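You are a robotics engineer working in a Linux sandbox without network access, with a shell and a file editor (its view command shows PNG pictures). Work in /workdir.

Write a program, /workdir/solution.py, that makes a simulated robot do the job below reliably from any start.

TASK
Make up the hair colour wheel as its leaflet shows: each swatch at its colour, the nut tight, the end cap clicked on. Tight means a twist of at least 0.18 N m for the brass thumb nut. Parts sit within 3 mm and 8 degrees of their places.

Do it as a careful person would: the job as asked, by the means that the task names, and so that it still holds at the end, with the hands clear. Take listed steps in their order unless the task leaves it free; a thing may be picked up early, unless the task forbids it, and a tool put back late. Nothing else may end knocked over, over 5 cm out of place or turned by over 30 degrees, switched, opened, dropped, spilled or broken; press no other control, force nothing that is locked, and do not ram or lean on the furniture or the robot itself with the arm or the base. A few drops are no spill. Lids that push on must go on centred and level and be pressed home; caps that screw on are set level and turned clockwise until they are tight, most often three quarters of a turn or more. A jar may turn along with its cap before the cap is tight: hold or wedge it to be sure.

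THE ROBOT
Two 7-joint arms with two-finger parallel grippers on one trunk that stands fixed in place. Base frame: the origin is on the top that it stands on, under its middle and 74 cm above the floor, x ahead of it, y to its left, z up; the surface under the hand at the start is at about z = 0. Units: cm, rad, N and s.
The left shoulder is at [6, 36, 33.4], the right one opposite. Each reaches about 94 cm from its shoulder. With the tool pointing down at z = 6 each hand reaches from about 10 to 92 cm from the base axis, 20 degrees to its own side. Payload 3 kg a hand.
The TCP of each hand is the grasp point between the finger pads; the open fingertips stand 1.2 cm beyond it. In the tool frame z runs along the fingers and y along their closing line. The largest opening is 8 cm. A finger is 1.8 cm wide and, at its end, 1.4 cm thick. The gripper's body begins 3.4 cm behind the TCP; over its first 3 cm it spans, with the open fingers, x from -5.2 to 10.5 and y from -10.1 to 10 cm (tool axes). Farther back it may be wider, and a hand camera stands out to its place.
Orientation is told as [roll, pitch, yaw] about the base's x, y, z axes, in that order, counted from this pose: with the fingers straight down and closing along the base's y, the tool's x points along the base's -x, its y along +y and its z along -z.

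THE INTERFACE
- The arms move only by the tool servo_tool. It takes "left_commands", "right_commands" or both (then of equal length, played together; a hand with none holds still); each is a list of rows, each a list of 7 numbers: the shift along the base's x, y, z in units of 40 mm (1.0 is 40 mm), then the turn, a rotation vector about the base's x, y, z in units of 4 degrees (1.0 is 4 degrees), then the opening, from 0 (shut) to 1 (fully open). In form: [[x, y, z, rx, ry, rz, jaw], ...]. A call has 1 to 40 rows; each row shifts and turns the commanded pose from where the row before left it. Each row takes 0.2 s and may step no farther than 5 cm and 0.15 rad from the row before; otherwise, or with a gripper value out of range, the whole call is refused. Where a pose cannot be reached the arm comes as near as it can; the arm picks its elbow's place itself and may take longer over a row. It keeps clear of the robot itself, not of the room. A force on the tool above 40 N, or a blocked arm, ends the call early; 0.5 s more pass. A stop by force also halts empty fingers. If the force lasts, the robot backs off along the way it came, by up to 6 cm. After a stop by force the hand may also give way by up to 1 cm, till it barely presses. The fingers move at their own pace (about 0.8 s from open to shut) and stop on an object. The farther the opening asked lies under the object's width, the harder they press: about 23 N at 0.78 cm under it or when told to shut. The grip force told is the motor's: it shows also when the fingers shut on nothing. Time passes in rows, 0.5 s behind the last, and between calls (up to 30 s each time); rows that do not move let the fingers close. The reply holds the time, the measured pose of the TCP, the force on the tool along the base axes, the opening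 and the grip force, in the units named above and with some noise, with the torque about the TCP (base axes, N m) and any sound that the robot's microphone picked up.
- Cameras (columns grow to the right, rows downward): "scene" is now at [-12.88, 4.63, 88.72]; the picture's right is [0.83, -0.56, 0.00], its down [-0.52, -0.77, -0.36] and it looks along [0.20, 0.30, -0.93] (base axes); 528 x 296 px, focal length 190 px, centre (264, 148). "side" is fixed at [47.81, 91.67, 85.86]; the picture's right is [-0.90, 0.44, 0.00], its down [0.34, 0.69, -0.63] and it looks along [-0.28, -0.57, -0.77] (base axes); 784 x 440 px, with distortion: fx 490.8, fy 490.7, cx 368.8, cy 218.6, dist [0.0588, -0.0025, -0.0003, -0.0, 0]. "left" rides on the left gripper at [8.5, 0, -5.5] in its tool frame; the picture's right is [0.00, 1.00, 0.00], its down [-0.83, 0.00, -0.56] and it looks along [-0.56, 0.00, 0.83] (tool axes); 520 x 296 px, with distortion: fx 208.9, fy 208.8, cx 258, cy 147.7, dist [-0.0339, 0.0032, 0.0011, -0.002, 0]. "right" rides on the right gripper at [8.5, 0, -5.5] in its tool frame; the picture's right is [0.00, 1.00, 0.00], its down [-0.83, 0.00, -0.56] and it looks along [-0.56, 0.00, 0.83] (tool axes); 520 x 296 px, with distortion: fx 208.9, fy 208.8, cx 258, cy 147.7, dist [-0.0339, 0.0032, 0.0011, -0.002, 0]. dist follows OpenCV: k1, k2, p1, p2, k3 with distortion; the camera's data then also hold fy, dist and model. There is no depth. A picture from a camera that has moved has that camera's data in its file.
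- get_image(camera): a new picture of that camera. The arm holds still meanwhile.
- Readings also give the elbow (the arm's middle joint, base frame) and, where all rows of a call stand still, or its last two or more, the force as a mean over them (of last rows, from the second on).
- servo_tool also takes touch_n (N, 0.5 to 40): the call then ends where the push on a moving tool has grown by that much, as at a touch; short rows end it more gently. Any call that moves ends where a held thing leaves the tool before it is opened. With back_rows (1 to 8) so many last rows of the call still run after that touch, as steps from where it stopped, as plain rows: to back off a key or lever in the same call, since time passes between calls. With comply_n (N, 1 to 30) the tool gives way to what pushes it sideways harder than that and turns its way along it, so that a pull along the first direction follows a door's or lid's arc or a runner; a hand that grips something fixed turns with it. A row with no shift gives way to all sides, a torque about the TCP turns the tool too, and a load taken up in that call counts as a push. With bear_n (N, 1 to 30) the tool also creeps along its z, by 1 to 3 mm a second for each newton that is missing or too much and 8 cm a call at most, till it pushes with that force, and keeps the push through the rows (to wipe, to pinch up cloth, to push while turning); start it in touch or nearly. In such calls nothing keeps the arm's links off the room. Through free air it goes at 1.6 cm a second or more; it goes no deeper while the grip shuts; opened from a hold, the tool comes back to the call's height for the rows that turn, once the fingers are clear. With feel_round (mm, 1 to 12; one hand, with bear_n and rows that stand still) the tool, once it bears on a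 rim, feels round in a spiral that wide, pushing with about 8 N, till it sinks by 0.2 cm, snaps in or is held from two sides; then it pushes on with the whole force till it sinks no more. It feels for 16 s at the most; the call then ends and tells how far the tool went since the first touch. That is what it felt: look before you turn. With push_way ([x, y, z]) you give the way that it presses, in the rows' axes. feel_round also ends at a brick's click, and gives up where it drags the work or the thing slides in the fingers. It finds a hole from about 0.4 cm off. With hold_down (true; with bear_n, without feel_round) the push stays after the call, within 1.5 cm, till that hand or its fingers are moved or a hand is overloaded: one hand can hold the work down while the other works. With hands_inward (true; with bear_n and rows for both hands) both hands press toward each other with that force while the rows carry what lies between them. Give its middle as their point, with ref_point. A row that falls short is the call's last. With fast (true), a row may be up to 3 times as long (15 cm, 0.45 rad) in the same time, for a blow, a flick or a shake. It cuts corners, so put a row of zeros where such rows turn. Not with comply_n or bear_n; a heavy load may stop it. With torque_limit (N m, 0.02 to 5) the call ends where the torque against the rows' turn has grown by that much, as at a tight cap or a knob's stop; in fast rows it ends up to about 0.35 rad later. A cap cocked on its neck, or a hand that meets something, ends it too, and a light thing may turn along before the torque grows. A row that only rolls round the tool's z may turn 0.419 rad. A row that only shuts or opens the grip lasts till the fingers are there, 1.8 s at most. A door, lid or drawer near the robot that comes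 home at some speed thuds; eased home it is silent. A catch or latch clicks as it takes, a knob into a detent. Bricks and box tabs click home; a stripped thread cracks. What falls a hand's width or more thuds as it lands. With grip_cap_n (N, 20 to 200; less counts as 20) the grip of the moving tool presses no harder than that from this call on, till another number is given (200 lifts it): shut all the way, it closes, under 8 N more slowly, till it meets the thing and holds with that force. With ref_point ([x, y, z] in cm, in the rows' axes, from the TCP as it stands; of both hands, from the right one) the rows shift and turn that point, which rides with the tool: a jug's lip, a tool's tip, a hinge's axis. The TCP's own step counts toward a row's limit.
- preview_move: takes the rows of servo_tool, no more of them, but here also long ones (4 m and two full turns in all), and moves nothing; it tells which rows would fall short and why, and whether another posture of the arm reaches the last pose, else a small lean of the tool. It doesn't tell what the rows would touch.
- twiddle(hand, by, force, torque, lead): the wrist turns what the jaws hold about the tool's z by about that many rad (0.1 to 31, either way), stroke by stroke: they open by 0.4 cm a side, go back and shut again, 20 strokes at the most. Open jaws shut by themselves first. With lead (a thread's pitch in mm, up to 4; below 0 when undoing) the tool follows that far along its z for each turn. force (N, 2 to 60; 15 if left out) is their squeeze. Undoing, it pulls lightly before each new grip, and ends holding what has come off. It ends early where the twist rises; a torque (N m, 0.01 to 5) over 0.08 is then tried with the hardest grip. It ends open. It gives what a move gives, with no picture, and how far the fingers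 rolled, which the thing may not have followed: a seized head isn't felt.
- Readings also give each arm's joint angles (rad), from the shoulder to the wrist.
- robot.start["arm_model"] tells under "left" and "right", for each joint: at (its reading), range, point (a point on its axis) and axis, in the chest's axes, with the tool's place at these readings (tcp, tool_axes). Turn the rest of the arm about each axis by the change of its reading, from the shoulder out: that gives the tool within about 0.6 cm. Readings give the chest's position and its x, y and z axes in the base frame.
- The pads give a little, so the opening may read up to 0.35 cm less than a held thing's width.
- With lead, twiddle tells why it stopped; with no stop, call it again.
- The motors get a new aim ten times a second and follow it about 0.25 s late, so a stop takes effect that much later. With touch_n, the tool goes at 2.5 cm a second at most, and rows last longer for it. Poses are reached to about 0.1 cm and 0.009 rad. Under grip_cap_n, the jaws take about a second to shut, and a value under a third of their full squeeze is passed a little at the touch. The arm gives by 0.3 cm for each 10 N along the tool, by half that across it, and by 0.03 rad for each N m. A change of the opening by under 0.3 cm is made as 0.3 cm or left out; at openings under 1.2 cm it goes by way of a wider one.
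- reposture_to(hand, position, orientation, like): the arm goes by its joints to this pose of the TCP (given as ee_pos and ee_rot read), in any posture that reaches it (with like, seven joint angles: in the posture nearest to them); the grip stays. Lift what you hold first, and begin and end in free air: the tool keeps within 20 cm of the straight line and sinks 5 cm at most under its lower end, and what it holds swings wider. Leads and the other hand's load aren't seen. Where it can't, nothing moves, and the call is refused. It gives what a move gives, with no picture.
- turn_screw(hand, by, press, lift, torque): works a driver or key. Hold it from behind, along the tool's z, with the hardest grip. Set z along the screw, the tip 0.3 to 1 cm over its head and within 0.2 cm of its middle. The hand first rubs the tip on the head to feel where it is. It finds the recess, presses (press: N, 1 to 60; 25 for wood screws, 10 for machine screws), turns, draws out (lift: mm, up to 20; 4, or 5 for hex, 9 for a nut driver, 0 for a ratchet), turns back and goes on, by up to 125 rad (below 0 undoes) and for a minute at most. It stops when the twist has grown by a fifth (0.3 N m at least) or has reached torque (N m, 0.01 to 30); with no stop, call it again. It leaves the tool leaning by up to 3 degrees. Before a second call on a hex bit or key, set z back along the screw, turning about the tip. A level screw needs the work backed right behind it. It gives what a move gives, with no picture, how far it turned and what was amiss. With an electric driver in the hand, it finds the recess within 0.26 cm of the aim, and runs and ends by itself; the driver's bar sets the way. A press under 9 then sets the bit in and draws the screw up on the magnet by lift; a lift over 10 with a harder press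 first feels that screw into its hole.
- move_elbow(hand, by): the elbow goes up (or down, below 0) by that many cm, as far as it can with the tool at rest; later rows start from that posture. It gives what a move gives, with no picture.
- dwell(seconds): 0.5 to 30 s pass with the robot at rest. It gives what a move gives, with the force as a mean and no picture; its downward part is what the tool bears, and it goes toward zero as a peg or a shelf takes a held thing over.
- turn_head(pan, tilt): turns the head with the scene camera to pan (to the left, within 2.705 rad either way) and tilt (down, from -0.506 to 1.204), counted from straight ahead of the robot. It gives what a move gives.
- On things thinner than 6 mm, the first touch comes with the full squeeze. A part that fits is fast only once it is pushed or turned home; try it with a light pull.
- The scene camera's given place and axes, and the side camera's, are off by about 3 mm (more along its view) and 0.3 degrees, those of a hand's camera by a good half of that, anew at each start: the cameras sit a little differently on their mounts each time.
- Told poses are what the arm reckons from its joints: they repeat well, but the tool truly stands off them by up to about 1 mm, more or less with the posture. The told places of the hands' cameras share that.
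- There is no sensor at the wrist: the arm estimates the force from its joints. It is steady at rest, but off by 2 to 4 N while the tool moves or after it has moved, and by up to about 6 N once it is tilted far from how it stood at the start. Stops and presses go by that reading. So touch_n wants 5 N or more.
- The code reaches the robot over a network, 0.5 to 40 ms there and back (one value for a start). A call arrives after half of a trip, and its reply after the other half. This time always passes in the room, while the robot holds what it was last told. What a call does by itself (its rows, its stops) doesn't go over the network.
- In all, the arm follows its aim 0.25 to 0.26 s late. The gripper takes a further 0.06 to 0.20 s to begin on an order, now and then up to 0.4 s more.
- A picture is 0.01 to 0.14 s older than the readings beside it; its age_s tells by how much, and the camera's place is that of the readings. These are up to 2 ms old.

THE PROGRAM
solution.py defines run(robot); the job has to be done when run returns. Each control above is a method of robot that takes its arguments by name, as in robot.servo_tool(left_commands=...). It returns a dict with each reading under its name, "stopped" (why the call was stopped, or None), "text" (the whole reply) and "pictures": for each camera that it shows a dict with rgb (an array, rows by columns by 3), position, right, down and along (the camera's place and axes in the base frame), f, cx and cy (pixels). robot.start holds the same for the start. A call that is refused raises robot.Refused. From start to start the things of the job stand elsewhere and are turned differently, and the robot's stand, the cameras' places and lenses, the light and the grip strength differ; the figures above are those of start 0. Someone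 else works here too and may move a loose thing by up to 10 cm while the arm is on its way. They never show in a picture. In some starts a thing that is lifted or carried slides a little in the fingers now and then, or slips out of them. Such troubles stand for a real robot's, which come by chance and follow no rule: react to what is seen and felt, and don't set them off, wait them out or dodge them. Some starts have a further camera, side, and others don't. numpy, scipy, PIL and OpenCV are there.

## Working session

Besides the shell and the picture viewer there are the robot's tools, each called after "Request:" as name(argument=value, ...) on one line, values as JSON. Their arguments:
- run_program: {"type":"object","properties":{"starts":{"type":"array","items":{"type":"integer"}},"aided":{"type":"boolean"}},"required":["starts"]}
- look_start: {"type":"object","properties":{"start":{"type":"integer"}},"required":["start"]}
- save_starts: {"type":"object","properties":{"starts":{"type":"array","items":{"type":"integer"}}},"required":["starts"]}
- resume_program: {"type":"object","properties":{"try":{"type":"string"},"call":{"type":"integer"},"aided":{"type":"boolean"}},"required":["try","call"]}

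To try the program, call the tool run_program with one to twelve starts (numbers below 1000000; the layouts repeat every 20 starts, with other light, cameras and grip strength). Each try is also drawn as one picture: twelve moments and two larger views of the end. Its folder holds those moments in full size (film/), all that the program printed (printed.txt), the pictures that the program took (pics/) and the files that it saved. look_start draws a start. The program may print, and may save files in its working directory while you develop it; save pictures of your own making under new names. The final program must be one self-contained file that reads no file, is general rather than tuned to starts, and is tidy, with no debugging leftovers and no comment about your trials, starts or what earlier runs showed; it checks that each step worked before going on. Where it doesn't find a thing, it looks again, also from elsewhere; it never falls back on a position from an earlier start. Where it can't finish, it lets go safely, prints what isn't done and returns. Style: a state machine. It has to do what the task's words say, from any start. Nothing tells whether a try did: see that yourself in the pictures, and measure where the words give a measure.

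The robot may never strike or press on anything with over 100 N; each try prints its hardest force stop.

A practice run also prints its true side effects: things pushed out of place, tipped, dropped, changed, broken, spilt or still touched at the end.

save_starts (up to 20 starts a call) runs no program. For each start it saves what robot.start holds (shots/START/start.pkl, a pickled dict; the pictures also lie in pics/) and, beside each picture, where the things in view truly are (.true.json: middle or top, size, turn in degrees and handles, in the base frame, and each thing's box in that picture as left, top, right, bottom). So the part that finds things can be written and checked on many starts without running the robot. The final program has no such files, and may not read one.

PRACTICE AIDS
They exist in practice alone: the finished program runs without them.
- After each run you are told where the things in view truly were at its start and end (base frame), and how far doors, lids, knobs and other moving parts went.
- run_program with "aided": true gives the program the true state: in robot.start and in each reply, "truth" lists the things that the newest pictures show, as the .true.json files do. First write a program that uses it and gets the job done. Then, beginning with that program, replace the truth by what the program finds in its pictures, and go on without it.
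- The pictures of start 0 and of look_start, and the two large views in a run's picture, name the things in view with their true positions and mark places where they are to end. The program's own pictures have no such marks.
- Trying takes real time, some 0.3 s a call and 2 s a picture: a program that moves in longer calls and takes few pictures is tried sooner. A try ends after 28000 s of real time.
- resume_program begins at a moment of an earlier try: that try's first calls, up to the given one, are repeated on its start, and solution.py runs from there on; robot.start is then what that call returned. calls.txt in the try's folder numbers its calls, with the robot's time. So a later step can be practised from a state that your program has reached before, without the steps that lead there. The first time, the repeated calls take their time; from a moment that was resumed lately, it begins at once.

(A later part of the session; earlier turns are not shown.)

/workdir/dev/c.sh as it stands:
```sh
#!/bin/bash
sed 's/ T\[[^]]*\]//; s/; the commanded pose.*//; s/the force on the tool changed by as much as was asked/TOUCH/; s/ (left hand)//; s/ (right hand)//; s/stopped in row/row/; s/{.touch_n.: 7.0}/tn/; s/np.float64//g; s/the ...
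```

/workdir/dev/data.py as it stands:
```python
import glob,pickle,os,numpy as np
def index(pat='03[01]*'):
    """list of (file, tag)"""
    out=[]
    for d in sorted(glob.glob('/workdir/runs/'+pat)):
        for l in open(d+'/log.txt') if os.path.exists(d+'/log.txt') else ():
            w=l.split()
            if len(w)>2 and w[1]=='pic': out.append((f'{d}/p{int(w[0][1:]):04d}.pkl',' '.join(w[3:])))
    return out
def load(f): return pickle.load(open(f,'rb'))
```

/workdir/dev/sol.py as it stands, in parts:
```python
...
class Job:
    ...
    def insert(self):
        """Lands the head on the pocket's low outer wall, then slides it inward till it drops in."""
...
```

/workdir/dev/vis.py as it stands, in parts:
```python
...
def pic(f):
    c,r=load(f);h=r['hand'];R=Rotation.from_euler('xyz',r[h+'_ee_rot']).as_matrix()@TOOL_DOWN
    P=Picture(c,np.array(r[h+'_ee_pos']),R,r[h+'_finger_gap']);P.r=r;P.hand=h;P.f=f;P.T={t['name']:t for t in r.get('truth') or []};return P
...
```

Request:
run_program(starts=[204,206,219,202,201,209,210,218])

```text
start 204: the program ran to its end; ended at 897 s after 457 calls; force stops 0; side effects: none; picture: runs/042_start204/film.png
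truly, at the start (base frame, cm): colour wheel base middle [32.0, 32.8, 3.6], turned -88.0 degrees; black hair swatch middle [1.0, 15.2, 0.8], turned 59.0 degrees; brown hair swatch middle [25.3, 50.2, 0.8], turned -81.0 degrees; red hair swatch middle [43.4, 9.5, 0.8], turned -89.0 degrees; orange hair swatch middle [14.0, 45.3, 0.8], turned 14.0 degrees; gold hair swatch middle [13.4, -6.3, 0.8], turned -155.0 degrees; white hair swatch middle [29.5, 70.7, 0.8], turned -98.0 degrees; grey hair swatch middle [23.2, 11.4, 0.8], turned -83.0 degrees; blue hair swatch middle [22.8, 61.0, 0.8], turned 103.0 degrees; green hair swatch middle [41.1, 54.1, 0.8], turned -35.0 degrees; purple hair swatch middle [23.4, 16.6, 0.8], turned -90.0 degrees; spacer sleeve middle [17.2, 81.9, 0.8], turned -118.0 degrees; clamp disc middle [29.7, -5.2, 0.8], turned -156.0 degrees; brass thumb nut middle [12.3, 2.1, 0.7], turned -2.0 degrees; pink end cap middle [45.0, 70.1, 0.9], turned 177.0 degrees; wheel leaflet middle [58.7, 33.7, 13.3], turned -91.0 degrees
truly, at the end (base frame, cm): colour wheel base middle [32.0, 32.8, 3.6], turned -88.0 degrees; black hair swatch middle [39.8, 33.0, 2.4], turned -88.0 degrees; brown hair swatch middle [38.4, 28.4, 2.4], turned -125.0 degrees; red hair swatch middle [34.6, 25.5, 2.4], turned -161.0 degrees; orange hair swatch middle [29.8, 25.4, 2.4], turned 164.0 degrees; gold hair swatch middle [25.9, 28.0, 2.4], turned 127.0 degrees; white hair swatch middle [24.3, 32.5, 2.4], turned 91.0 degrees; grey hair swatch middle [25.6, 37.1, 2.4], turned 56.0 degrees; blue hair swatch middle [29.4, 40.0, 2.4], turned 20.0 degrees; green hair swatch middle [34.1, 40.2, 2.4], turned -16.0 degrees; purple hair swatch middle [38.1, 37.5, 2.4],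 turned -52.0 degrees; clamp disc middle [32.0, 32.7, 4.0], turned -156.0 degrees; brass thumb nut middle [32.0, 32.8, 5.5], turned 140.0 degrees; pink end cap middle [32.0, 32.8, 7.1], turned -83.0 degrees
!! sits 55 sleeve True [0.11 0.05 0.02] 0.33
brown: it has moved
brown: it has moved
red: it does not go into its pocket
Done: the wheel is made up.
!! real 486 sim 897.3

start 206: the program ran to its end; ended at 982 s after 502 calls; force stops 1, the hardest at 40 N; side effects: none; picture: runs/042_start206/film.png
truly, at the start (base frame, cm): colour wheel base middle [23.3, 18.2, 3.6], turned -89.0 degrees; black hair swatch middle [21.8, -0.1, 0.8], turned -112.0 degrees; brown hair swatch middle [33.1, 38.0, 0.8], turned -18.0 degrees; red hair swatch middle [45.3, -8.7, 0.8], turned -114.0 degrees; orange hair swatch middle [17.5, 38.4, 0.8], turned 6.0 degrees; gold hair swatch middle [27.8, -16.4, 0.8], turned 27.0 degrees; white hair swatch middle [22.6, 50.5, 0.8], turned -107.0 degrees; grey hair swatch middle [13.1, -1.2, 0.8], turned 125.0 degrees; blue hair swatch middle [23.2, 39.4, 0.8], turned -155.0 degrees; green hair swatch middle [36.1, 49.4, 0.8], turned 113.0 degrees; purple hair swatch middle [33.5, 0.5, 0.8], turned -113.0 degrees; spacer sleeve middle [14.2, 45.9, 0.8], turned -32.0 degrees; clamp disc middle [47.0, -20.5, 0.8], turned -24.0 degrees; brass thumb nut middle [8.0, -21.2, 0.7], turned 138.0 degrees; pink end cap middle [44.0, 51.0, 0.9], turned 164.0 degrees; wheel leaflet middle [52.2, 17.5, 13.3], turned -85.0 degrees
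truly, at the end (base frame, cm): colour wheel base middle [23.2, 18.1, 3.6], turned -89.0 degrees; black hair swatch middle [30.9, 18.2, 2.4], turned -89.0 degrees; brown hair swatch middle [29.6, 13.7, 2.4], turned -126.0 degrees; red hair swatch middle [25.8, 10.8, 2.4], turned -161.0 degrees; orange hair swatch middle [21.0, 10.7, 2.4], turned 163.0 degrees; gold hair swatch middle [17.2, 13.4, 2.4], turned 127.0 degrees; white hair swatch middle [15.5, 17.9, 2.4], turned 91.0 degrees; grey hair swatch middle [16.9, 22.4, 2.4], turned 55.0 degrees; blue hair swatch middle [20.7, 25.3, 2.4], turned 19.0 degrees; green hair swatch middle [25.4, 25.5, 2.4], turned -17.0 degrees; purple hair swatch middle [29.4, 22.7, 2.4], turned -53.0 degrees; spacer sleeve middle [23.3, 18.1, 2.4], turned 149.0 degrees; clamp disc middle [23.3, 18.1, 4.0], turned -64.0 degrees; brass thumb nut middle [23.2, 18.1, 5.5], turned 141.0 degrees; pink end cap middle [23.2, 18.1, 7.1], turned 24.0 degrees
!! sits 74 sleeve True [0.11 0.08 0.03] 0.32
red: it has moved
nut: it has moved
Done: the wheel is made up.
!! real 512 sim 982.3

start 219: the program ran to its end; ended at 1049 s after 562 calls; force stops 0; side effects: none; picture: runs/042_start219/film.png
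truly, at the start (base frame, cm): colour wheel base middle [33.1, 35.0, 3.6], turned -92.0 degrees; black hair swatch middle [13.5, 16.9, 0.8], turned -95.0 degrees; brown hair swatch middle [41.5, 53.1, 0.8], turned -71.0 degrees; red hair swatch middle [42.4, 16.3, 0.8], turned 104.0 degrees; orange hair swatch middle [28.9, 55.5, 0.8], turned 97.0 degrees; gold hair swatch middle [19.7, 2.0, 0.8], turned -82.0 degrees; white hair swatch middle [14.3, 75.7, 0.8], turned 3.0 degrees; grey hair swatch middle [14.7, 25.9, 0.8], turned -57.0 degrees; blue hair swatch middle [19.5, 65.5, 0.8], turned -32.0 degrees; green hair swatch middle [26.1, 66.6, 0.8], turned 169.0 degrees; purple hair swatch middle [33.2, 12.4, 0.8], turned -21.0 degrees; spacer sleeve middle [14.6, 50.2, 0.8], turned 175.0 degrees; clamp disc middle [49.4, -0.6, 0.8], turned 1.0 degrees; brass thumb nut middle [15.9, 8.8, 0.7], turned -128.0 degrees; pink end cap middle [20.4, 73.8, 0.9], turned -174.0 degrees; wheel leaflet middle [59.4, 37.2, 13.3], turned -91.0 degrees
truly, at the end (base frame, cm): colour wheel base middle [33.1, 35.0, 3.6], turned -92.0 degrees; black hair swatch middle [40.7, 34.8, 2.4], turned -92.0 degrees; brown hair swatch middle [39.1, 30.2, 2.4], turned -128.0 degrees; red hair swatch middle [35.1, 27.6, 2.4], turned -164.0 degrees; orange hair swatch middle [30.4, 27.8, 2.4], turned 159.0 degrees; gold hair swatch middle [26.7, 30.7, 2.4], turned 123.0 degrees; white hair swatch middle [25.4, 35.2, 2.4], turned 88.0 degrees; grey hair swatch middle [27.0, 39.7, 2.4], turned 52.0 degrees; blue hair swatch middle [30.9, 42.4, 2.4], turned 16.0 degrees; green hair swatch middle [35.7, 42.2, 2.4], turned -20.0 degrees; purple hair swatch middle [39.5, 39.2, 2.4], turned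 -56.0 degrees; spacer sleeve middle [33.1, 35.0, 2.4], turned 43.0 degrees; clamp disc middle [33.0, 35.1, 4.0], turned 81.0 degrees; brass thumb nut middle [33.1, 35.0, 5.5], turned 175.0 degrees; pink end cap middle [33.1, 35.0, 7.1], turned -92.0 degrees
sleeve: it is not in the fingers, which stand 0.0 cm apart
!! sits 104 sleeve True [ 0.01 -0.01 -0.02] 0.31
gold: it does not go into its pocket
grey: it has slid in the fingers
Done: the wheel is made up.
!! real 559 sim 1049.4

start 202: the program ran to its end; ended at 940 s after 469 calls; force stops 0; side effects: none; picture: runs/042_start202/film.png
truly, at the start (base frame, cm): colour wheel base middle [25.8, 40.8, 3.6], turned -95.0 degrees; black hair swatch middle [19.7, 22.1, 0.8], turned -130.0 degrees; brown hair swatch middle [21.1, 60.4, 0.8], turned 99.0 degrees; red hair swatch middle [30.5, 12.9, 0.8], turned -102.0 degrees; orange hair swatch middle [-3.0, 50.9, 0.8], turned 81.0 degrees; gold hair swatch middle [8.2, 10.7, 0.8], turned -62.0 degrees; white hair swatch middle [7.0, 64.6, 0.8], turned -90.0 degrees; grey hair swatch middle [5.2, 20.8, 0.8], turned -95.0 degrees; blue hair swatch middle [17.4, 65.6, 0.8], turned -96.0 degrees; green hair swatch middle [33.9, 69.1, 0.8], turned -150.0 degrees; purple hair swatch middle [31.6, 20.5, 0.8], turned -38.0 degrees; spacer sleeve middle [28.3, 85.8, 0.8], turned -125.0 degrees; clamp disc middle [35.5, -1.0, 0.8], turned 134.0 degrees; brass thumb nut middle [14.9, 0.2, 0.7], turned -178.0 degrees; pink end cap middle [33.0, 75.7, 0.9], turned -2.0 degrees
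truly, at the end (base frame, cm): colour wheel base middle [28.9, 41.7, 3.6], turned -95.0 degrees; black hair swatch middle [36.5, 41.0, 2.4], turned -95.0 degrees; brown hair swatch middle [34.7, 36.6, 2.4], turned -132.0 degrees; red hair swatch middle [30.6, 34.2, 2.4], turned -167.0 degrees; orange hair swatch middle [25.9, 34.6, 2.4], turned 157.0 degrees; gold hair swatch middle [22.3, 37.6, 2.4], turned 123.0 degrees; white hair swatch middle [21.2, 42.3, 2.4], turned 85.0 degrees; grey hair swatch middle [23.0, 46.7, 2.4], turned 49.0 degrees; blue hair swatch middle [27.1, 49.1, 2.4], turned 13.0 degrees; green hair swatch middle [31.8, 48.8, 2.4], turned -23.0 degrees; purple hair swatch middle [35.4, 45.7, 2.4], turned -59.0 degrees; spacer sleeve middle [28.9, 41.7, 2.4], turned -160.0 degrees; clamp disc middle [28.9, 41.6, 4.0], turned -98.0 degrees; brass thumb nut middle [28.9, 41.7, 5.5], turned 114.0 degrees; pink end cap middle [28.9, 41.7, 7.1], turned -62.0 degrees; thumb handle middle [16.2, -78.9, 0.8], turned 0.0 degrees
!! sits 73 sleeve True [0.   0.12 0.  ] 0.3
Done: the wheel is made up.
!! real 538 sim 940.1

start 201: the program ran to its end; ended at 761 s after 382 calls; force stops 2, the hardest at 40 N; side effects: none; picture: runs/042_start201/film.png
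truly, at the start (base frame, cm): colour wheel base middle [34.9, 37.2, 3.6], turned -88.0 degrees; black hair swatch middle [7.1, 23.0, 0.8], turned -8.0 degrees; brown hair swatch middle [41.9, 56.0, 0.8], turned -31.0 degrees; red hair swatch middle [40.4, 13.7, 0.8], turned 97.0 degrees; orange hair swatch middle [16.2, 44.7, 0.8], turned 138.0 degrees; gold hair swatch middle [10.0, 1.7, 0.8], turned 36.0 degrees; white hair swatch middle [5.2, 64.3, 0.8], turned 13.0 degrees; grey hair swatch middle [20.3, 17.4, 0.8], turned -73.0 degrees; blue hair swatch middle [34.1, 60.5, 0.8], turned -125.0 degrees; green hair swatch middle [19.6, 71.9, 0.8], turned 55.0 degrees; purple hair swatch middle [29.6, 15.7, 0.8], turned 156.0 degrees; spacer sleeve middle [10.4, 66.5, 0.8], turned 152.0 degrees; clamp disc middle [43.4, -7.4, 0.8], turned 146.0 degrees; brass thumb nut middle [19.5, 6.9, 0.7], turned -150.0 degrees; pink end cap middle [40.0, 81.0, 0.9], turned 63.0 degrees; wheel leaflet middle [59.4, 35.5, 13.3], turned -90.0 degrees
truly, at the end (base frame, cm): colour wheel base middle [35.0, 37.2, 3.6], turned -88.0 degrees; black hair swatch middle [42.7, 37.4, 2.4], turned -87.0 degrees; brown hair swatch middle [41.4, 32.9, 2.4], turned -124.0 degrees; red hair swatch middle [37.6, 29.9, 2.4], turned -161.0 degrees; orange hair swatch middle [32.9, 29.8, 2.4], turned 164.0 degrees; gold hair swatch middle [28.9, 32.5, 2.4], turned 128.0 degrees; white hair swatch middle [27.2, 36.9, 2.4], turned 92.0 degrees; grey hair swatch middle [28.6, 41.5, 2.4], turned 56.0 degrees; blue hair swatch middle [32.3, 44.4, 2.4], turned 20.0 degrees; green hair swatch middle [37.1, 44.6, 2.4], turned -16.0 degrees; purple hair swatch middle [41.1, 41.9, 2.4], turned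 -52.0 degrees; clamp disc middle [35.0, 37.2, 4.0], turned -34.0 degrees; brass thumb nut middle [35.0, 37.2, 5.5], turned 102.0 degrees; pink end cap middle [35.0, 37.2, 7.1], turned 63.0 degrees
!! sits 58 sleeve True [ 0.    0.05 -0.04] 0.34
Done: the wheel is made up.
!! real 416 sim 761.0

start 209: the program ran to its end; ended at 1231 s after 644 calls; force stops 3, the hardest at 42 N; side effects: none; picture: runs/042_start209/film.png
truly, at the start (base frame, cm): colour wheel base middle [31.0, -14.5, 3.6], turned -90.0 degrees; black hair swatch middle [25.1, -34.9, 0.8], turned -76.0 degrees; brown hair swatch middle [41.4, 7.3, 0.8], turned 116.0 degrees; red hair swatch middle [36.5, -41.4, 0.8], turned -104.0 degrees; orange hair swatch middle [5.6, -11.0, 0.8], turned -19.0 degrees; gold hair swatch middle [18.9, -42.9, 0.8], turned -47.0 degrees; white hair swatch middle [18.3, 12.2, 0.8], turned -170.0 degrees; grey hair swatch middle [10.2, -21.5, 0.8], turned 70.0 degrees; blue hair swatch middle [25.5, 6.4, 0.8], turned -49.0 degrees; green hair swatch middle [42.9, 14.7, 0.8], turned -115.0 degrees; purple hair swatch middle [42.0, -32.4, 0.8], turned 13.0 degrees; spacer sleeve middle [18.3, 28.0, 0.8], turned 98.0 degrees; clamp disc middle [45.2, -56.4, 0.8], turned -44.0 degrees; brass thumb nut middle [12.4, -54.8, 0.7], turned -44.0 degrees; pink end cap middle [26.3, 13.3, 0.9], turned 180.0 degrees; wheel leaflet middle [59.3, -5.5, 13.3], turned -91.0 degrees
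truly, at the end (base frame, cm): colour wheel base middle [26.0, -16.3, 3.6], turned -146.0 degrees; black hair swatch middle [26.3, -8.6, 2.4], turned -3.0 degrees; brown hair swatch middle [25.7, -24.0, 2.4], turned 178.0 degrees; red hair swatch middle [21.2, -22.4, 2.4], turned 142.0 degrees; orange hair swatch middle [18.6, -18.4, 2.4], turned 105.0 degrees; gold hair swatch middle [18.8, -13.6, 2.4], turned 69.0 degrees; white hair swatch middle [21.7, -9.9, 2.4], turned 33.0 degrees; grey hair swatch middle [30.3, -22.7, 2.4], turned -147.0 degrees; blue hair swatch middle [30.8, -10.3, 2.4], turned -40.0 degrees; green hair swatch middle [33.4, -14.3, 2.4], turned -75.0 degrees; purple hair swatch middle [33.2, -19.0, 2.4], turned -111.0 degrees; spacer sleeve middle [26.0, -16.4, 2.4], turned -36.0 degrees; clamp disc middle [26.0, -16.4, 4.0], turned -1.0 degrees; brass thumb nut middle [26.0, -16.3, 5.5], turned 121.0 degrees; pink end cap middle [26.3, 13.3, 0.9], turned 180.0 degrees
sleeve: it has moved
!! sits 70 sleeve True [-0.02  0.12 -0.05] 0.34
!! see 251 grey n1 r0 [31.8 18.1  0. ] f-0.19
grey: it is not where it seemed to be
grey: neither arm reaches it
!! see 292 grey n3 r1 [1.8 3.9 0. ] f0.25
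grey: it is not where it seemed to be
grey: it has slid in the fingers
nut: the right arm was stopped on its way (stopped (right hand): the held thing left the tool; the commanded pose is now the measured one)
nut: the right arm was stopped on its way (stopped (right hand): the held thing left the tool; the commanded pose is now the measured one)
nut: it does not come tight
Not done: nut, cap
!! real 688 sim 1231.3

start 210: the program ran to its end; ended at 815 s after 415 calls; force stops 0; side effects: none; picture: runs/042_start210/film.png
truly, at the start (base frame, cm): colour wheel base middle [31.0, -4.5, 3.6], turned -90.0 degrees; black hair swatch middle [14.1, -20.9, 0.8], turned -102.0 degrees; brown hair swatch middle [35.8, 18.1, 0.8], turned 148.0 degrees; red hair swatch middle [51.0, -31.2, 0.8], turned -139.0 degrees; orange hair swatch middle [22.6, 14.9, 0.8], turned -98.0 degrees; gold hair swatch middle [22.8, -34.1, 0.8], turned -103.0 degrees; white hair swatch middle [18.6, 26.7, 0.8], turned -5.0 degrees; grey hair swatch middle [23.1, -26.4, 0.8], turned 163.0 degrees; blue hair swatch middle [26.5, 21.2, 0.8], turned -94.0 degrees; green hair swatch middle [46.6, 22.8, 0.8], turned -111.0 degrees; purple hair swatch middle [36.2, -22.5, 0.8], turned -175.0 degrees; spacer sleeve middle [4.0, 18.0, 0.8], turned -152.0 degrees; clamp disc middle [32.5, -43.9, 0.8], turned -101.0 degrees; brass thumb nut middle [17.8, -48.7, 0.7], turned -161.0 degrees; pink end cap middle [31.1, 31.9, 0.9], turned -165.0 degrees; wheel leaflet middle [55.5, -3.5, 13.3], turned -89.0 degrees
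truly, at the end (base frame, cm): colour wheel base middle [29.6, 0.6, 3.6], turned -90.0 degrees; black hair swatch middle [37.2, 0.5, 2.4], turned -90.0 degrees; brown hair swatch middle [35.8, -3.9, 2.4], turned -126.0 degrees; red hair swatch middle [32.0, -6.7, 2.4], turned -162.0 degrees; orange hair swatch middle [27.2, -6.8, 2.4], turned 162.0 degrees; gold hair swatch middle [23.4, -4.0, 2.4], turned 126.0 degrees; white hair swatch middle [21.9, 0.5, 2.4], turned 90.0 degrees; grey hair swatch middle [23.4, 5.1, 2.4], turned 54.0 degrees; blue hair swatch middle [27.2, 7.9, 2.4], turned 18.0 degrees; green hair swatch middle [32.0, 7.9, 2.4], turned -18.0 degrees; purple hair swatch middle [35.8, 5.1, 2.4], turned -54.0 degrees; clamp disc middle [29.5, 0.5, 4.0], turned 99.0 degrees; brass thumb nut middle [29.6, 0.6, 5.5], turned 21.0 degrees; pink end cap middle [29.6, 0.6, 7.1], turned -3.0 degrees
!! sits 54 sleeve True [ 0.04  0.06 -0.04] 0.34
Done: the wheel is made up.
!! real 442 sim 815.0

start 218: the program ran to its end; ended at 859 s after 444 calls; force stops 0; side effects: none; picture: runs/042_start218/film.png
truly, at the start (base frame, cm): colour wheel base middle [30.7, -3.7, 3.6], turned -88.0 degrees; black hair swatch middle [11.8, -17.4, 0.8], turned -11.0 degrees; brown hair swatch middle [37.6, 17.3, 0.8], turned -104.0 degrees; red hair swatch middle [19.3, -29.4, 0.8], turned 116.0 degrees; orange hair swatch middle [28.0, 17.3, 0.8], turned -89.0 degrees; gold hair swatch middle [20.2, -39.1, 0.8], turned -52.0 degrees; white hair swatch middle [4.0, 20.6, 0.8], turned -93.0 degrees; grey hair swatch middle [22.2, -21.0, 0.8], turned -85.0 degrees; blue hair swatch middle [16.5, 21.2, 0.8], turned 122.0 degrees;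 green hair swatch middle [40.7, 25.2, 0.8], turned -87.0 degrees; purple hair swatch middle [33.8, -21.2, 0.8], turned 81.0 degrees; spacer sleeve middle [13.4, 11.9, 0.8], turned 149.0 degrees; clamp disc middle [36.4, -42.7, 0.8], turned 29.0 degrees; brass thumb nut middle [25.8, -47.0, 0.7], turned -88.0 degrees; pink end cap middle [18.2, 28.3, 0.9], turned -138.0 degrees; wheel leaflet middle [58.3, -0.1, 13.3], turned -85.0 degrees
truly, at the end (base frame, cm): colour wheel base middle [30.7, -3.8, 3.6], turned -88.0 degrees; black hair swatch middle [38.4, -3.5, 2.4], turned -89.0 degrees; brown hair swatch middle [37.1, -8.0, 2.4], turned -124.0 degrees; red hair swatch middle [33.3, -11.0, 2.4], turned -160.0 degrees; orange hair swatch middle [28.6, -11.2, 2.4], turned 163.0 degrees; gold hair swatch middle [24.7, -8.6, 2.4], turned 129.0 degrees; white hair swatch middle [23.0, -4.2, 2.4], turned 93.0 degrees; grey hair swatch middle [24.3, 0.4, 2.4], turned 56.0 degrees; blue hair swatch middle [28.0, 3.4, 2.4], turned 20.0 degrees; green hair swatch middle [32.7, 3.6, 2.4], turned -16.0 degrees; purple hair swatch middle [36.7, 0.9, 2.4], turned -51.0 degrees; spacer sleeve middle [30.6, -3.8, 2.4], turned 93.0 degrees; clamp disc middle [30.6, -3.8, 4.0], turned -32.0 degrees; brass thumb nut middle [30.7, -3.8, 5.5], turned 115.0 degrees; pink end cap middle [30.7, -3.8, 7.1], turned -159.0 degrees
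Done: the wheel is made up.
!! real 485 sim 859.2
```

```bash
cd /workdir; n=$(grep -n "PLAN nut" runs/042_start209/log.txt | head -1 | cut -d: -f1); sed -n "$n,\$p" runs/042_start209/log.txt | dev/c.sh "" 330 | cut -c1-330 | head -90
```

```text
     PLAN nut right [140.   0.   0.] direct None room 21.38
  #504 pic right hover nut
     SEE 504 nut n1 r0 [ 12.4 -54.8   0. ] f0.65
  #506 t841.1 servo r tn p[12.38,-54.77,3.17] r[0.002,-0.002,2.443] F[-3.0,-0.7,-0.8] g3.98 
  #507 t842.9 servo r tn p[12.43,-54.78,1.7] r[0.002,0.0,2.443] F[-1.2,0.2,-0.5] g3.98 
  #508 t843.8 servo r  p[12.43,-54.78,1.68] r[0.002,0.0,2.443] F[-1.4,0.3,-0.4] g2.69 
  #509 t845.1 servo r  p[12.42,-54.83,7.76] r[0.002,0.0,2.443] F[-2.5,-1.0,-0.2] g2.69 
  #510 reposture_to REFUSED it found no way there; nothing moved {'position': [43.93, -39.87, 12.79], 'orientation': [-0.21, -0.21, 0.34], 'like': [-0.53, -0.05, 0.27, 2.87, -0.94, 0.06, 0.36]}
  #511 reposture_to REFUSED it found no way there; nothing moved {'position': [33.15, -51.22, 9.38], 'orientation': [-0.22, 0.07, 1.38], 'like': [-0.51, 0.05, -0.33, 2.85, -1.79, -0.09, -0.43]}
  #512 t846.5 repos r  p[23.73,-54.23,8.0] r[-0.089,0.105,1.918] F[-3.0,-0.5,-0.8] g2.69 dq 0.13 
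  #513 t848.6 repos r  p[33.18,-51.22,9.39] r[-0.222,0.073,1.384] F[-1.8,-0.2,-1.6] g2.69 dq 0.18 
  #514 t852.0 repos r  p[43.39,-41.09,12.6] r[-0.213,-0.185,0.428] F[-1.9,1.6,0.5] g0.0 dq 0.19 heard: thud | stopped: the held thing left the tool
nut: the right arm was stopped on its way (stopped: the held thing left the tool
  #515 t853.0 servo r  p[43.38,-41.09,12.6] r[-0.213,-0.185,0.428] F[-1.8,1.8,0.6] g1.01 
  #517 t853.7 servo r  p[43.39,-41.09,12.6] r[-0.213,-0.185,0.428] F[-1.9,1.9,0.7] g1.01 
  #518 t856.4 repos r  p[30.86,-9.66,16.1] r[-0.002,0.489,1.571] F[-2.3,-0.1,-0.7] g1.01 dq 0.22 
  #519 t857.8 servo r  p[30.91,-9.67,16.09] r[-0.002,0.489,1.571] F[-3.5,0.3,-0.7] g7.96 
  #520 pic right over-search nut
  #521 t861.4 repos r  p[38.04,-46.04,23.12] r[0.002,0.487,-1.571] F[-2.4,-0.8,-1.4] g7.96 dq 0.02 
  #522 pic right search nut
  #523 t863.5 repos r  p[16.03,-59.6,23.14] r[0.004,0.489,-1.571] F[-2.2,-0.7,-2.0] g7.96 dq 0.01 
  #524 pic right search nut
  #525 t866.5 repos r  p[32.64,-51.08,9.59] r[0.218,0.204,-0.087] F[-1.1,0.2,-2.3] g7.96 dq 0.03 
  #526 t869.0 repos r  p[51.04,-43.79,7.8] r[-0.004,0.003,1.751] F[-2.5,-1.0,-0.9] g7.96 dq 0.02 
  #527 pic right examine nut
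  #528 t873.3 repos r  p[51.06,-43.81,7.76] r[-0.002,-0.002,-0.7] F[-1.8,0.2,-1.9] g7.96 dq 0.03 
  #529 pic right examine nut
  #530 t879.7 repos r  p[51.06,-43.75,7.77] r[-0.002,-0.004,-2.794] F[-2.1,-0.6,-0.7] g7.96 dq 0.02 
  #531 pic right examine nut
     SEE 531 nut n3 r0 [ 51.2 -43.9   0. ] f0.63
  #532 t883.7 servo r  p[51.06,-43.75,7.76] r[-0.002,-0.004,-2.796] F[-2.0,-0.6,-0.8] g3.98 
  #533 t886.6 repos r  p[51.23,-43.85,7.75] r[-0.002,0.0,1.745] F[-3.1,-1.1,-0.6] g3.98 dq 0.03 
     PLAN nut right [100.   0.   0.] direct None room 17.31
  #534 pic right hover nut
     SEE 534 nut n1 r0 [ 51.3 -44.    0. ] f0.63
  #536 t889.0 servo r tn p[51.26,-43.94,3.26] r[-0.002,0.0,1.747] F[-1.7,1.5,-0.8] g3.98 
  #537 t890.9 servo r tn p[51.29,-43.94,1.73] r[0.005,-0.003,1.747] F[-2.3,-0.3,-0.2] g3.98 
  #538 t892.1 servo r  p[51.3,-43.94,1.73] r[0.005,-0.002,1.747] F[-2.2,-0.4,0.0] g2.69 
  #539 t893.2 servo r  p[51.18,-43.94,7.72] r[-0.005,0.002,1.745] F[-1.6,0.2,-0.7] g2.69 
  #540 t894.7 repos r  p[40.1,-31.25,11.83] r[0.075,0.012,1.545] F[-3.1,0.0,-0.4] g0.0 dq 0.05 stopped: the held thing left the tool
nut: the right arm was stopped on its way (stopped: the held thing left the tool
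  #541 t895.7 servo r  p[40.23,-31.29,11.83] r[0.075,0.012,1.545] F[-2.7,0.1,-0.2] g1.01 
  #543 t896.4 servo r  p[40.23,-31.29,11.83] r[0.075,0.012,1.545] F[-2.5,0.2,0.0] g1.01 
  #544 t898.6 repos r  p[30.96,-9.59,16.17] r[0.002,0.492,1.569] F[-2.5,0.9,0.6] g1.01 dq 0.23 
  #545 t900.1 servo r  p[30.95,-9.57,16.16] r[0.0,0.49,1.569] F[-1.9,-0.4,1.5] g8.0 
  #546 pic right over-search nut
  #547 t901.9 repos r  p[38.05,-26.41,23.15] r[-0.004,0.487,1.571] F[-3.1,-0.5,0.6] g8.0 dq 0.01 
  #548 pic right search nut
  #549 t904.9 repos r  p[37.99,-48.8,23.12] r[0.0,0.487,-1.576] F[-1.7,0.7,-0.6] g8.0 dq 0.02 
  #550 pic right search nut
  #551 t911.2 repos r  p[42.79,-31.44,7.82] r[0.002,-0.002,2.789] F[-1.9,-0.5,-0.8] g8.0 dq 0.03 
  #552 pic right examine nut
  #553 t914.2 repos r  p[41.13,-37.36,8.89] r[-0.005,-0.07,1.11] F[-1.3,0.1,0.1] g8.0 dq 0.10 
  #554 t917.0 repos r  p[42.82,-31.48,7.82] r[0.0,-0.002,0.0] F[-2.0,-0.3,0.3] g8.0 dq 0.06 
  #555 pic right examine nut
  #556 t919.5 repos r  p[35.73,-43.18,7.76] r[-0.106,0.098,-1.475] F[-2.2,-0.1,-1.0] g8.0 dq 0.06 
  #557 t922.0 repos r  p[42.72,-31.53,7.77] r[-0.002,-0.002,-1.745] F[-0.7,-1.8,-0.5] g8.0 dq 0.11 
  #558 pic right examine nut
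     SEE 558 nut n3 r0 [ 42.7 -31.3   0. ] f0.63
  #559 t926.4 servo r  p[42.73,-31.52,7.77] r[-0.002,-0.002,-1.745] F[-0.7,-1.8,-0.4] g4.02 
  #560 t928.6 repos r  p[41.34,-41.08,9.34] r[-0.089,0.014,-0.763] F[-0.8,0.7,-0.4] g4.02 dq 0.16 
  #561 t930.2 repos r  p[42.71,-31.27,7.66] r[-0.004,0.002,0.0] F[-0.8,1.1,-1.0] g4.02 dq 0.01 
     PLAN nut right [0. 0. 0.] direct None room 4.4
  #562 pic right hover nut
     SEE 562 nut n1 r0 [ 42.6 -31.3   0. ] f0.64
  #564 t932.6 servo r tn p[42.62,-31.41,3.36] r[0.007,0.0,-0.002] F[-3.5,-1.1,0.0] g4.02 
  #565 t934.6 servo r tn p[42.62,-31.35,1.68] r[-0.002,0.003,-0.002] F[-1.1,-0.7,0.2] g4.02 
  #566 t935.7 servo r  p[42.62,-31.36,1.71] r[-0.005,-0.006,-0.002] F[-1.6,-2.0,0.2] g2.69 
  #567 t937.6 servo r  p[42.72,-31.31,7.71] r[-0.003,0.004,0.007] F[-0.7,-2.5,-0.4] g2.69 
  #568 t940.9 repos r  p[31.0,-14.56,9.7] r[-0.002,-0.002,-1.393] F[-3.3,0.2,-0.8] g2.69 dq 0.03 
  #569 pic right wheel nut
  #571 t942.4 servo r tn p[30.72,-14.46,9.32] r[-0.002,-0.002,-1.4] F[-3.0,-1.3,-0.7] g2.69 
  #572 t943.8 servo r tn p[30.78,-14.48,8.92] r[0.002,0.007,-1.4] F[-1.2,0.9,1.1] g2.69 row 4: TOUCH
  #573 t951.1 servo r {'bear_n': 8,'feel_round': 3} p[30.1,-14.7,6.95] r[0.0,0.004,-1.416] F[-1.6,-1.1,1.2] g2.69 the right tool went since the first touch: [-0.74,-0.24,-0.29] | row 8: LIMIT 42 N (the readings are from after the stop)
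  #574 t951.9 servo r tn p[30.1,-14.7,6.95] r[0.0,0.004,-1.416] F[-1.0,-0.5,1.3] g2.69 row 2: TOUCH
  #575 t1001.8 twidd r {'by': 12.57,'force': 15,'torque': 0.3,'lead': 1.25} p[28.59,-15.14,6.4] r[-0.002,-0.002,-1.417] F[-1.5,1.1,-2.0] g4.25 fingers rolled: 12.566 | strokes: 5
  #576 t1003.1 servo r tn p[28.64,-15.13,6.99] r[-0.002,-0.002,-1.417] F[-2.2,0.0,-1.9] g4.25 
  #577 t1053.4 twidd r {'by': 12.57,'force': 15,'torque': 0.3,'lead': 1.25} p[28.56,-15.08,6.73] r[0.003,-0.007,-1.428] F[-2.6,0.1,1.3] g3.98 fingers rolled: 12.566 | strokes: 5
  #578 t1054.2 servo r tn p[28.56,-15.08,6.73] r[0.003,-0.007,-1.428] F[-2.8,0.2,1.3] g3.98 
  #579 t1105.1 twidd r {'by': 12.57,'force': 15,'torque': 0.3,'lead': 1.25} p[28.47,-15.21,6.56] r[-0.011,-0.007,-1.433] F[-2.3,-0.7,-1.2] g3.98 fingers rolled: 12.566 | strokes: 5
  #580 t1105.8 servo r tn p[28.49,-15.17,6.48] r[-0.009,-0.007,-1.433] F[-1.9,0.3,-1.2] g3.98 
  #581 t1119.2 twidd r {'by': 12.57,'force': 15,'torque': 0.3,'lead': 1.25} p[27.71,-15.65,6.23] r[-0.001,0.01,1.133] F[-5.3,-2.7,-0.2] g2.57 stopped: LIMIT 40 N (the readings are from after the stop)
  #582 t1120.7 servo r tn p[27.72,-15.61,6.51] r[-0.001,0.01,1.133] F[-1.5,-0.5,1.1] g2.57 
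  #583 t1134.7 twidd r {'by': 12.57,'force': 15,'torque': 0.3,'lead': 1.25} p[27.76,-15.43,6.83] r[-0.009,0.009,0.606] F[5.4,1.2,-3.9] g2.07 stopped: LIMIT 40 N (the readings are from after the stop)
  #584 t1136.1 servo r tn p[27.63,-15.48,6.47] r[-0.002,0.014,0.606] F[-1.1,1.5,1.6] g2.22 
  #585 t1150.6 twidd r {'by': 12.57,'force': 15,'torque': 0.3,'lead': 1.25} p[27.97,-15.33,6.21] r[-0.016,0.004,0.39] F[-0.8,1.6,1.1] g0.0 fingers rolled: 0.192 | strokes: 1 | stopped: the grip shut on nothing
  #586 t1151.5 servo r tn p[27.98,-15.37,6.48] r[-0.016,0.004,0.39] F[-1.2,1.1,1.2] g0.0 
  #587 t1153.6 twidd r {'by': 12.57,'force': 15,'torque': 0.3,'lead': 1.25} p[27.99,-15.36,6.48] r[-0.016,0.004,0.39] F[-1.0,1.0,1.0] g0.0 fingers rolled: 0.0 | strokes: 0 | stopped: the jaws are shut,and hold nothing
  #588 t1154.3 servo r tn p[27.99,-15.36,6.48] r[-0.016,0.004,0.39] F[-0.9,1.1,1.2] g0.0 
  #589 t1156.3 twidd r {'by': 12.57,'force': 15,'torque': 0.3,'lead': 1.25} p[27.99,-15.36,6.48] r[-0.016,0.004,0.39] F[-1.2,1.1,1.0] g0.0 fingers rolled: 0.0 | strokes: 0 | stopped: the jaws are shut,and hold nothing
```

```bash
cd /workdir; python3 - <<'EOF'
import sys;sys.path.insert(0,'dev')
import os;os.chdir('dev')
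from vis import *
ims=[]
for n in (562,569):
    P=pic(f'/workdir/runs/042_start209/p{n:04d}.pkl');ims.append(cv2.resize(P.data['rgb'][60:296,100:420,::-1],None,fx=2.5,fy=2.5,interpolation=cv2.INTER_CUBIC))
cv2.imwrite('/workdir/a.png',np.hstack(ims))
EOF
for d in runs/042_*; do echo $d; n=$(grep -n "wheel nut" $d/log.txt | tail -1 | cut -d: -f1); sed -n "$((n+1)),$((n+7))p" $d/log.txt | dev/c.sh "" 400 | sed 's/ r\[[^]]*\]//; s/{.by[^}]*}//; s/ t[0-9.]* / /' | cut -c1-170; done | head -70
```

```text
runs/042_start201
  #353 servo l tn p[34.96,37.2,9.46] F[1.3,-0.8,-0.2] g2.6 
  #354 servo l tn p[34.99,37.16,7.33] F[0.2,0.8,0.3] g2.53 row 13: TOUCH
  #355 twidd l  p[35.01,37.15,6.98] F[1.0,-0.1,-1.2] g3.96 fingers rolled: 12.566 | strokes: 5
  #356 servo l tn p[35.0,37.14,7.08] F[1.1,-0.1,-1.4] g3.96 
  #357 twidd l  p[34.99,37.18,6.91] F[0.8,1.3,0.2] g3.96 fingers rolled: 12.566 | strokes: 5
  #358 servo l tn p[34.97,37.17,6.81] F[0.8,1.4,0.3] g3.96 
  #359 twidd l  p[34.99,37.18,6.58] F[-0.1,1.1,-1.4] g3.96 fingers rolled: 12.566 | strokes: 5
runs/042_start202
  #437 servo l tn p[28.91,41.45,9.35] F[-2.0,1.0,-0.2] g2.53 
  #438 servo l tn p[28.86,41.55,7.21] F[-1.5,-0.1,-1.0] g2.53 row 13: TOUCH
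  #439 twidd l  p[28.86,41.61,7.16] F[-0.9,-1.3,1.4] g3.96 fingers rolled: 10.996 | strokes: 8
  #440 servo l tn p[28.86,41.56,7.03] F[-0.9,-0.3,0.8] g3.96 
  #441 twidd l  p[28.87,41.6,6.75] F[-1.1,-1.1,0.8] g4.03 fingers rolled: 11.519 | strokes: 8
  #442 servo l tn p[28.88,41.61,6.85] F[-1.3,-1.0,1.2] g4.03 
  #443 twidd l  p[28.86,41.58,6.7] F[-0.9,-0.5,0.3] g4.22 fingers rolled: 11.519 | strokes: 8
runs/042_start204
  #421 servo r tn p[32.09,32.82,9.47] F[0.1,1.5,1.2] g2.7 
  #422 servo r tn p[32.12,32.82,7.36] F[-0.5,1.9,0.4] g2.7 row 12: TOUCH
  #423 twidd r  p[32.14,32.87,7.07] F[1.0,1.2,1.1] g4.24 fingers rolled: 12.566 | strokes: 5
  #424 servo r tn p[32.15,32.87,7.08] F[0.9,1.2,1.0] g4.24 
  #425 twidd r  p[31.92,32.78,6.84] F[-0.6,0.2,1.9] g4.26 fingers rolled: 12.566 | strokes: 5
  #426 servo r tn p[31.93,32.78,6.84] F[-0.7,0.3,1.9] g4.26 
  #427 twidd r  p[32.06,32.83,6.58] F[-1.6,0.8,-0.2] g3.95 fingers rolled: 12.566 | strokes: 5
runs/042_start206
  #459 servo r tn p[23.4,18.07,9.29] F[0.2,2.4,0.6] g2.7 
  #460 servo r tn p[23.38,18.11,7.2] F[-0.4,0.0,-0.2] g2.7 row 13: TOUCH
  #461 twidd r  p[23.24,18.09,7.06] F[0.1,0.5,0.5] g4.22 fingers rolled: 12.566 | strokes: 5
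  #462 servo r tn p[23.25,18.1,6.93] F[-0.6,-0.2,0.3] g4.22 
  #463 twidd r  p[23.33,18.08,6.71] F[0.1,0.3,-0.4] g4.26 fingers rolled: 12.566 | strokes: 5
  #464 servo r tn p[23.33,18.08,6.71] F[0.1,0.3,-0.4] g4.26 
  #465 twidd r  p[23.27,18.05,6.5] F[1.9,1.3,-0.4] g3.97 fingers rolled: 12.566 | strokes: 5
runs/042_start209
  #571 servo r tn p[30.72,-14.46,9.32] F[-3.0,-1.3,-0.7] g2.69 
  #572 servo r tn p[30.78,-14.48,8.92] F[-1.2,0.9,1.1] g2.69 row 4: TOUCH
  #573 servo r {'bear_n': 8,'feel_round': 3} p[30.1,-14.7,6.95] F[-1.6,-1.1,1.2] g2.69 the right tool went since the first touch: [-0.74,-0.24,-0.29] | row 8: LIMIT 42 N 
  #574 servo r tn p[30.1,-14.7,6.95] F[-1.0,-0.5,1.3] g2.69 row 2: TOUCH
  #575 twidd r  p[28.59,-15.14,6.4] F[-1.5,1.1,-2.0] g4.25 fingers rolled: 12.566 | strokes: 5
  #576 servo r tn p[28.64,-15.13,6.99] F[-2.2,0.0,-1.9] g4.25 
  #577 twidd r  p[28.56,-15.08,6.73] F[-2.6,0.1,1.3] g3.98 fingers rolled: 12.566 | strokes: 5
runs/042_start210
  #383 servo l tn p[29.76,0.43,9.25] F[-0.6,0.6,1.4] g2.65 
  #384 servo l tn p[29.71,0.46,7.23] F[-0.2,0.7,1.4] g2.65 row 12: TOUCH
  #385 twidd l  p[29.65,0.45,6.97] F[0.1,0.0,0.5] g4.15 fingers rolled: 12.566 | strokes: 5
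  #386 servo l tn p[29.66,0.44,7.07] F[0.4,0.5,-0.9] g4.15 
  #387 twidd l  p[29.59,0.44,6.83] F[-0.2,0.7,1.2] g3.95 fingers rolled: 12.566 | strokes: 5
  #388 servo l tn p[29.59,0.44,6.83] F[-0.2,0.6,1.1] g3.95 
  #389 twidd l  p[29.65,0.51,6.66] F[-0.4,1.6,-0.2] g3.95 fingers rolled: 12.566 | strokes: 5
runs/042_start218
  #397 servo r tn p[30.65,-3.56,9.27] F[2.9,-0.8,0.4] g2.52 
  #398 servo r tn p[30.64,-3.58,8.96] F[1.7,-1.3,1.0] g2.52 row 4: TOUCH
  #399 servo r {'bear_n': 8,'feel_round': 3} p[30.63,-3.76,7.24] F[2.2,-0.7,2.1] g2.52 the right tool went since the first touch: [-0.03,-0.21,-1.69] | row 8: it sank and
  #400 servo r tn p[30.63,-3.76,7.24] F[2.3,-1.0,2.2] g2.52 row 3: TOUCH
  #401 twidd r  p[30.69,-3.76,7.02] F[0.7,-1.3,-1.5] g3.96 fingers rolled: 12.566 | strokes: 6
  #402 servo r tn p[30.69,-3.76,7.02] F[0.6,-1.4,-1.6] g3.96 
  #403 twidd r  p[30.72,-3.76,6.72] F[0.1,-0.4,-0.8] g3.96 fingers rolled: 12.566 | strokes: 6
runs/042_start219
  #526 servo r tn p[33.02,35.03,9.39] F[0.3,1.2,0.7] g2.7 
  #527 servo r tn p[33.03,35.02,7.33] F[-1.2,1.6,1.3] g2.7 row 12: TOUCH
  #528 twidd r  p[33.03,35.0,7.01] F[-0.4,2.5,0.6] g4.25 fingers rolled: 12.566 | strokes: 6
  #529 servo r tn p[33.03,35.0,7.01] F[-0.4,2.6,0.6] g4.25 
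  #530 twidd r  p[33.02,34.99,6.66] F[-1.4,2.1,-0.2] g4.05 fingers rolled: 12.566 | strokes: 6
  #531 servo r tn p[33.01,35.01,6.76] F[-1.3,2.2,0.4] g4.05 
  #532 twidd r  p[33.0,35.03,6.36] F[-0.4,1.8,0.7] g3.95 fingers rolled: 12.566 | strokes: 6
```

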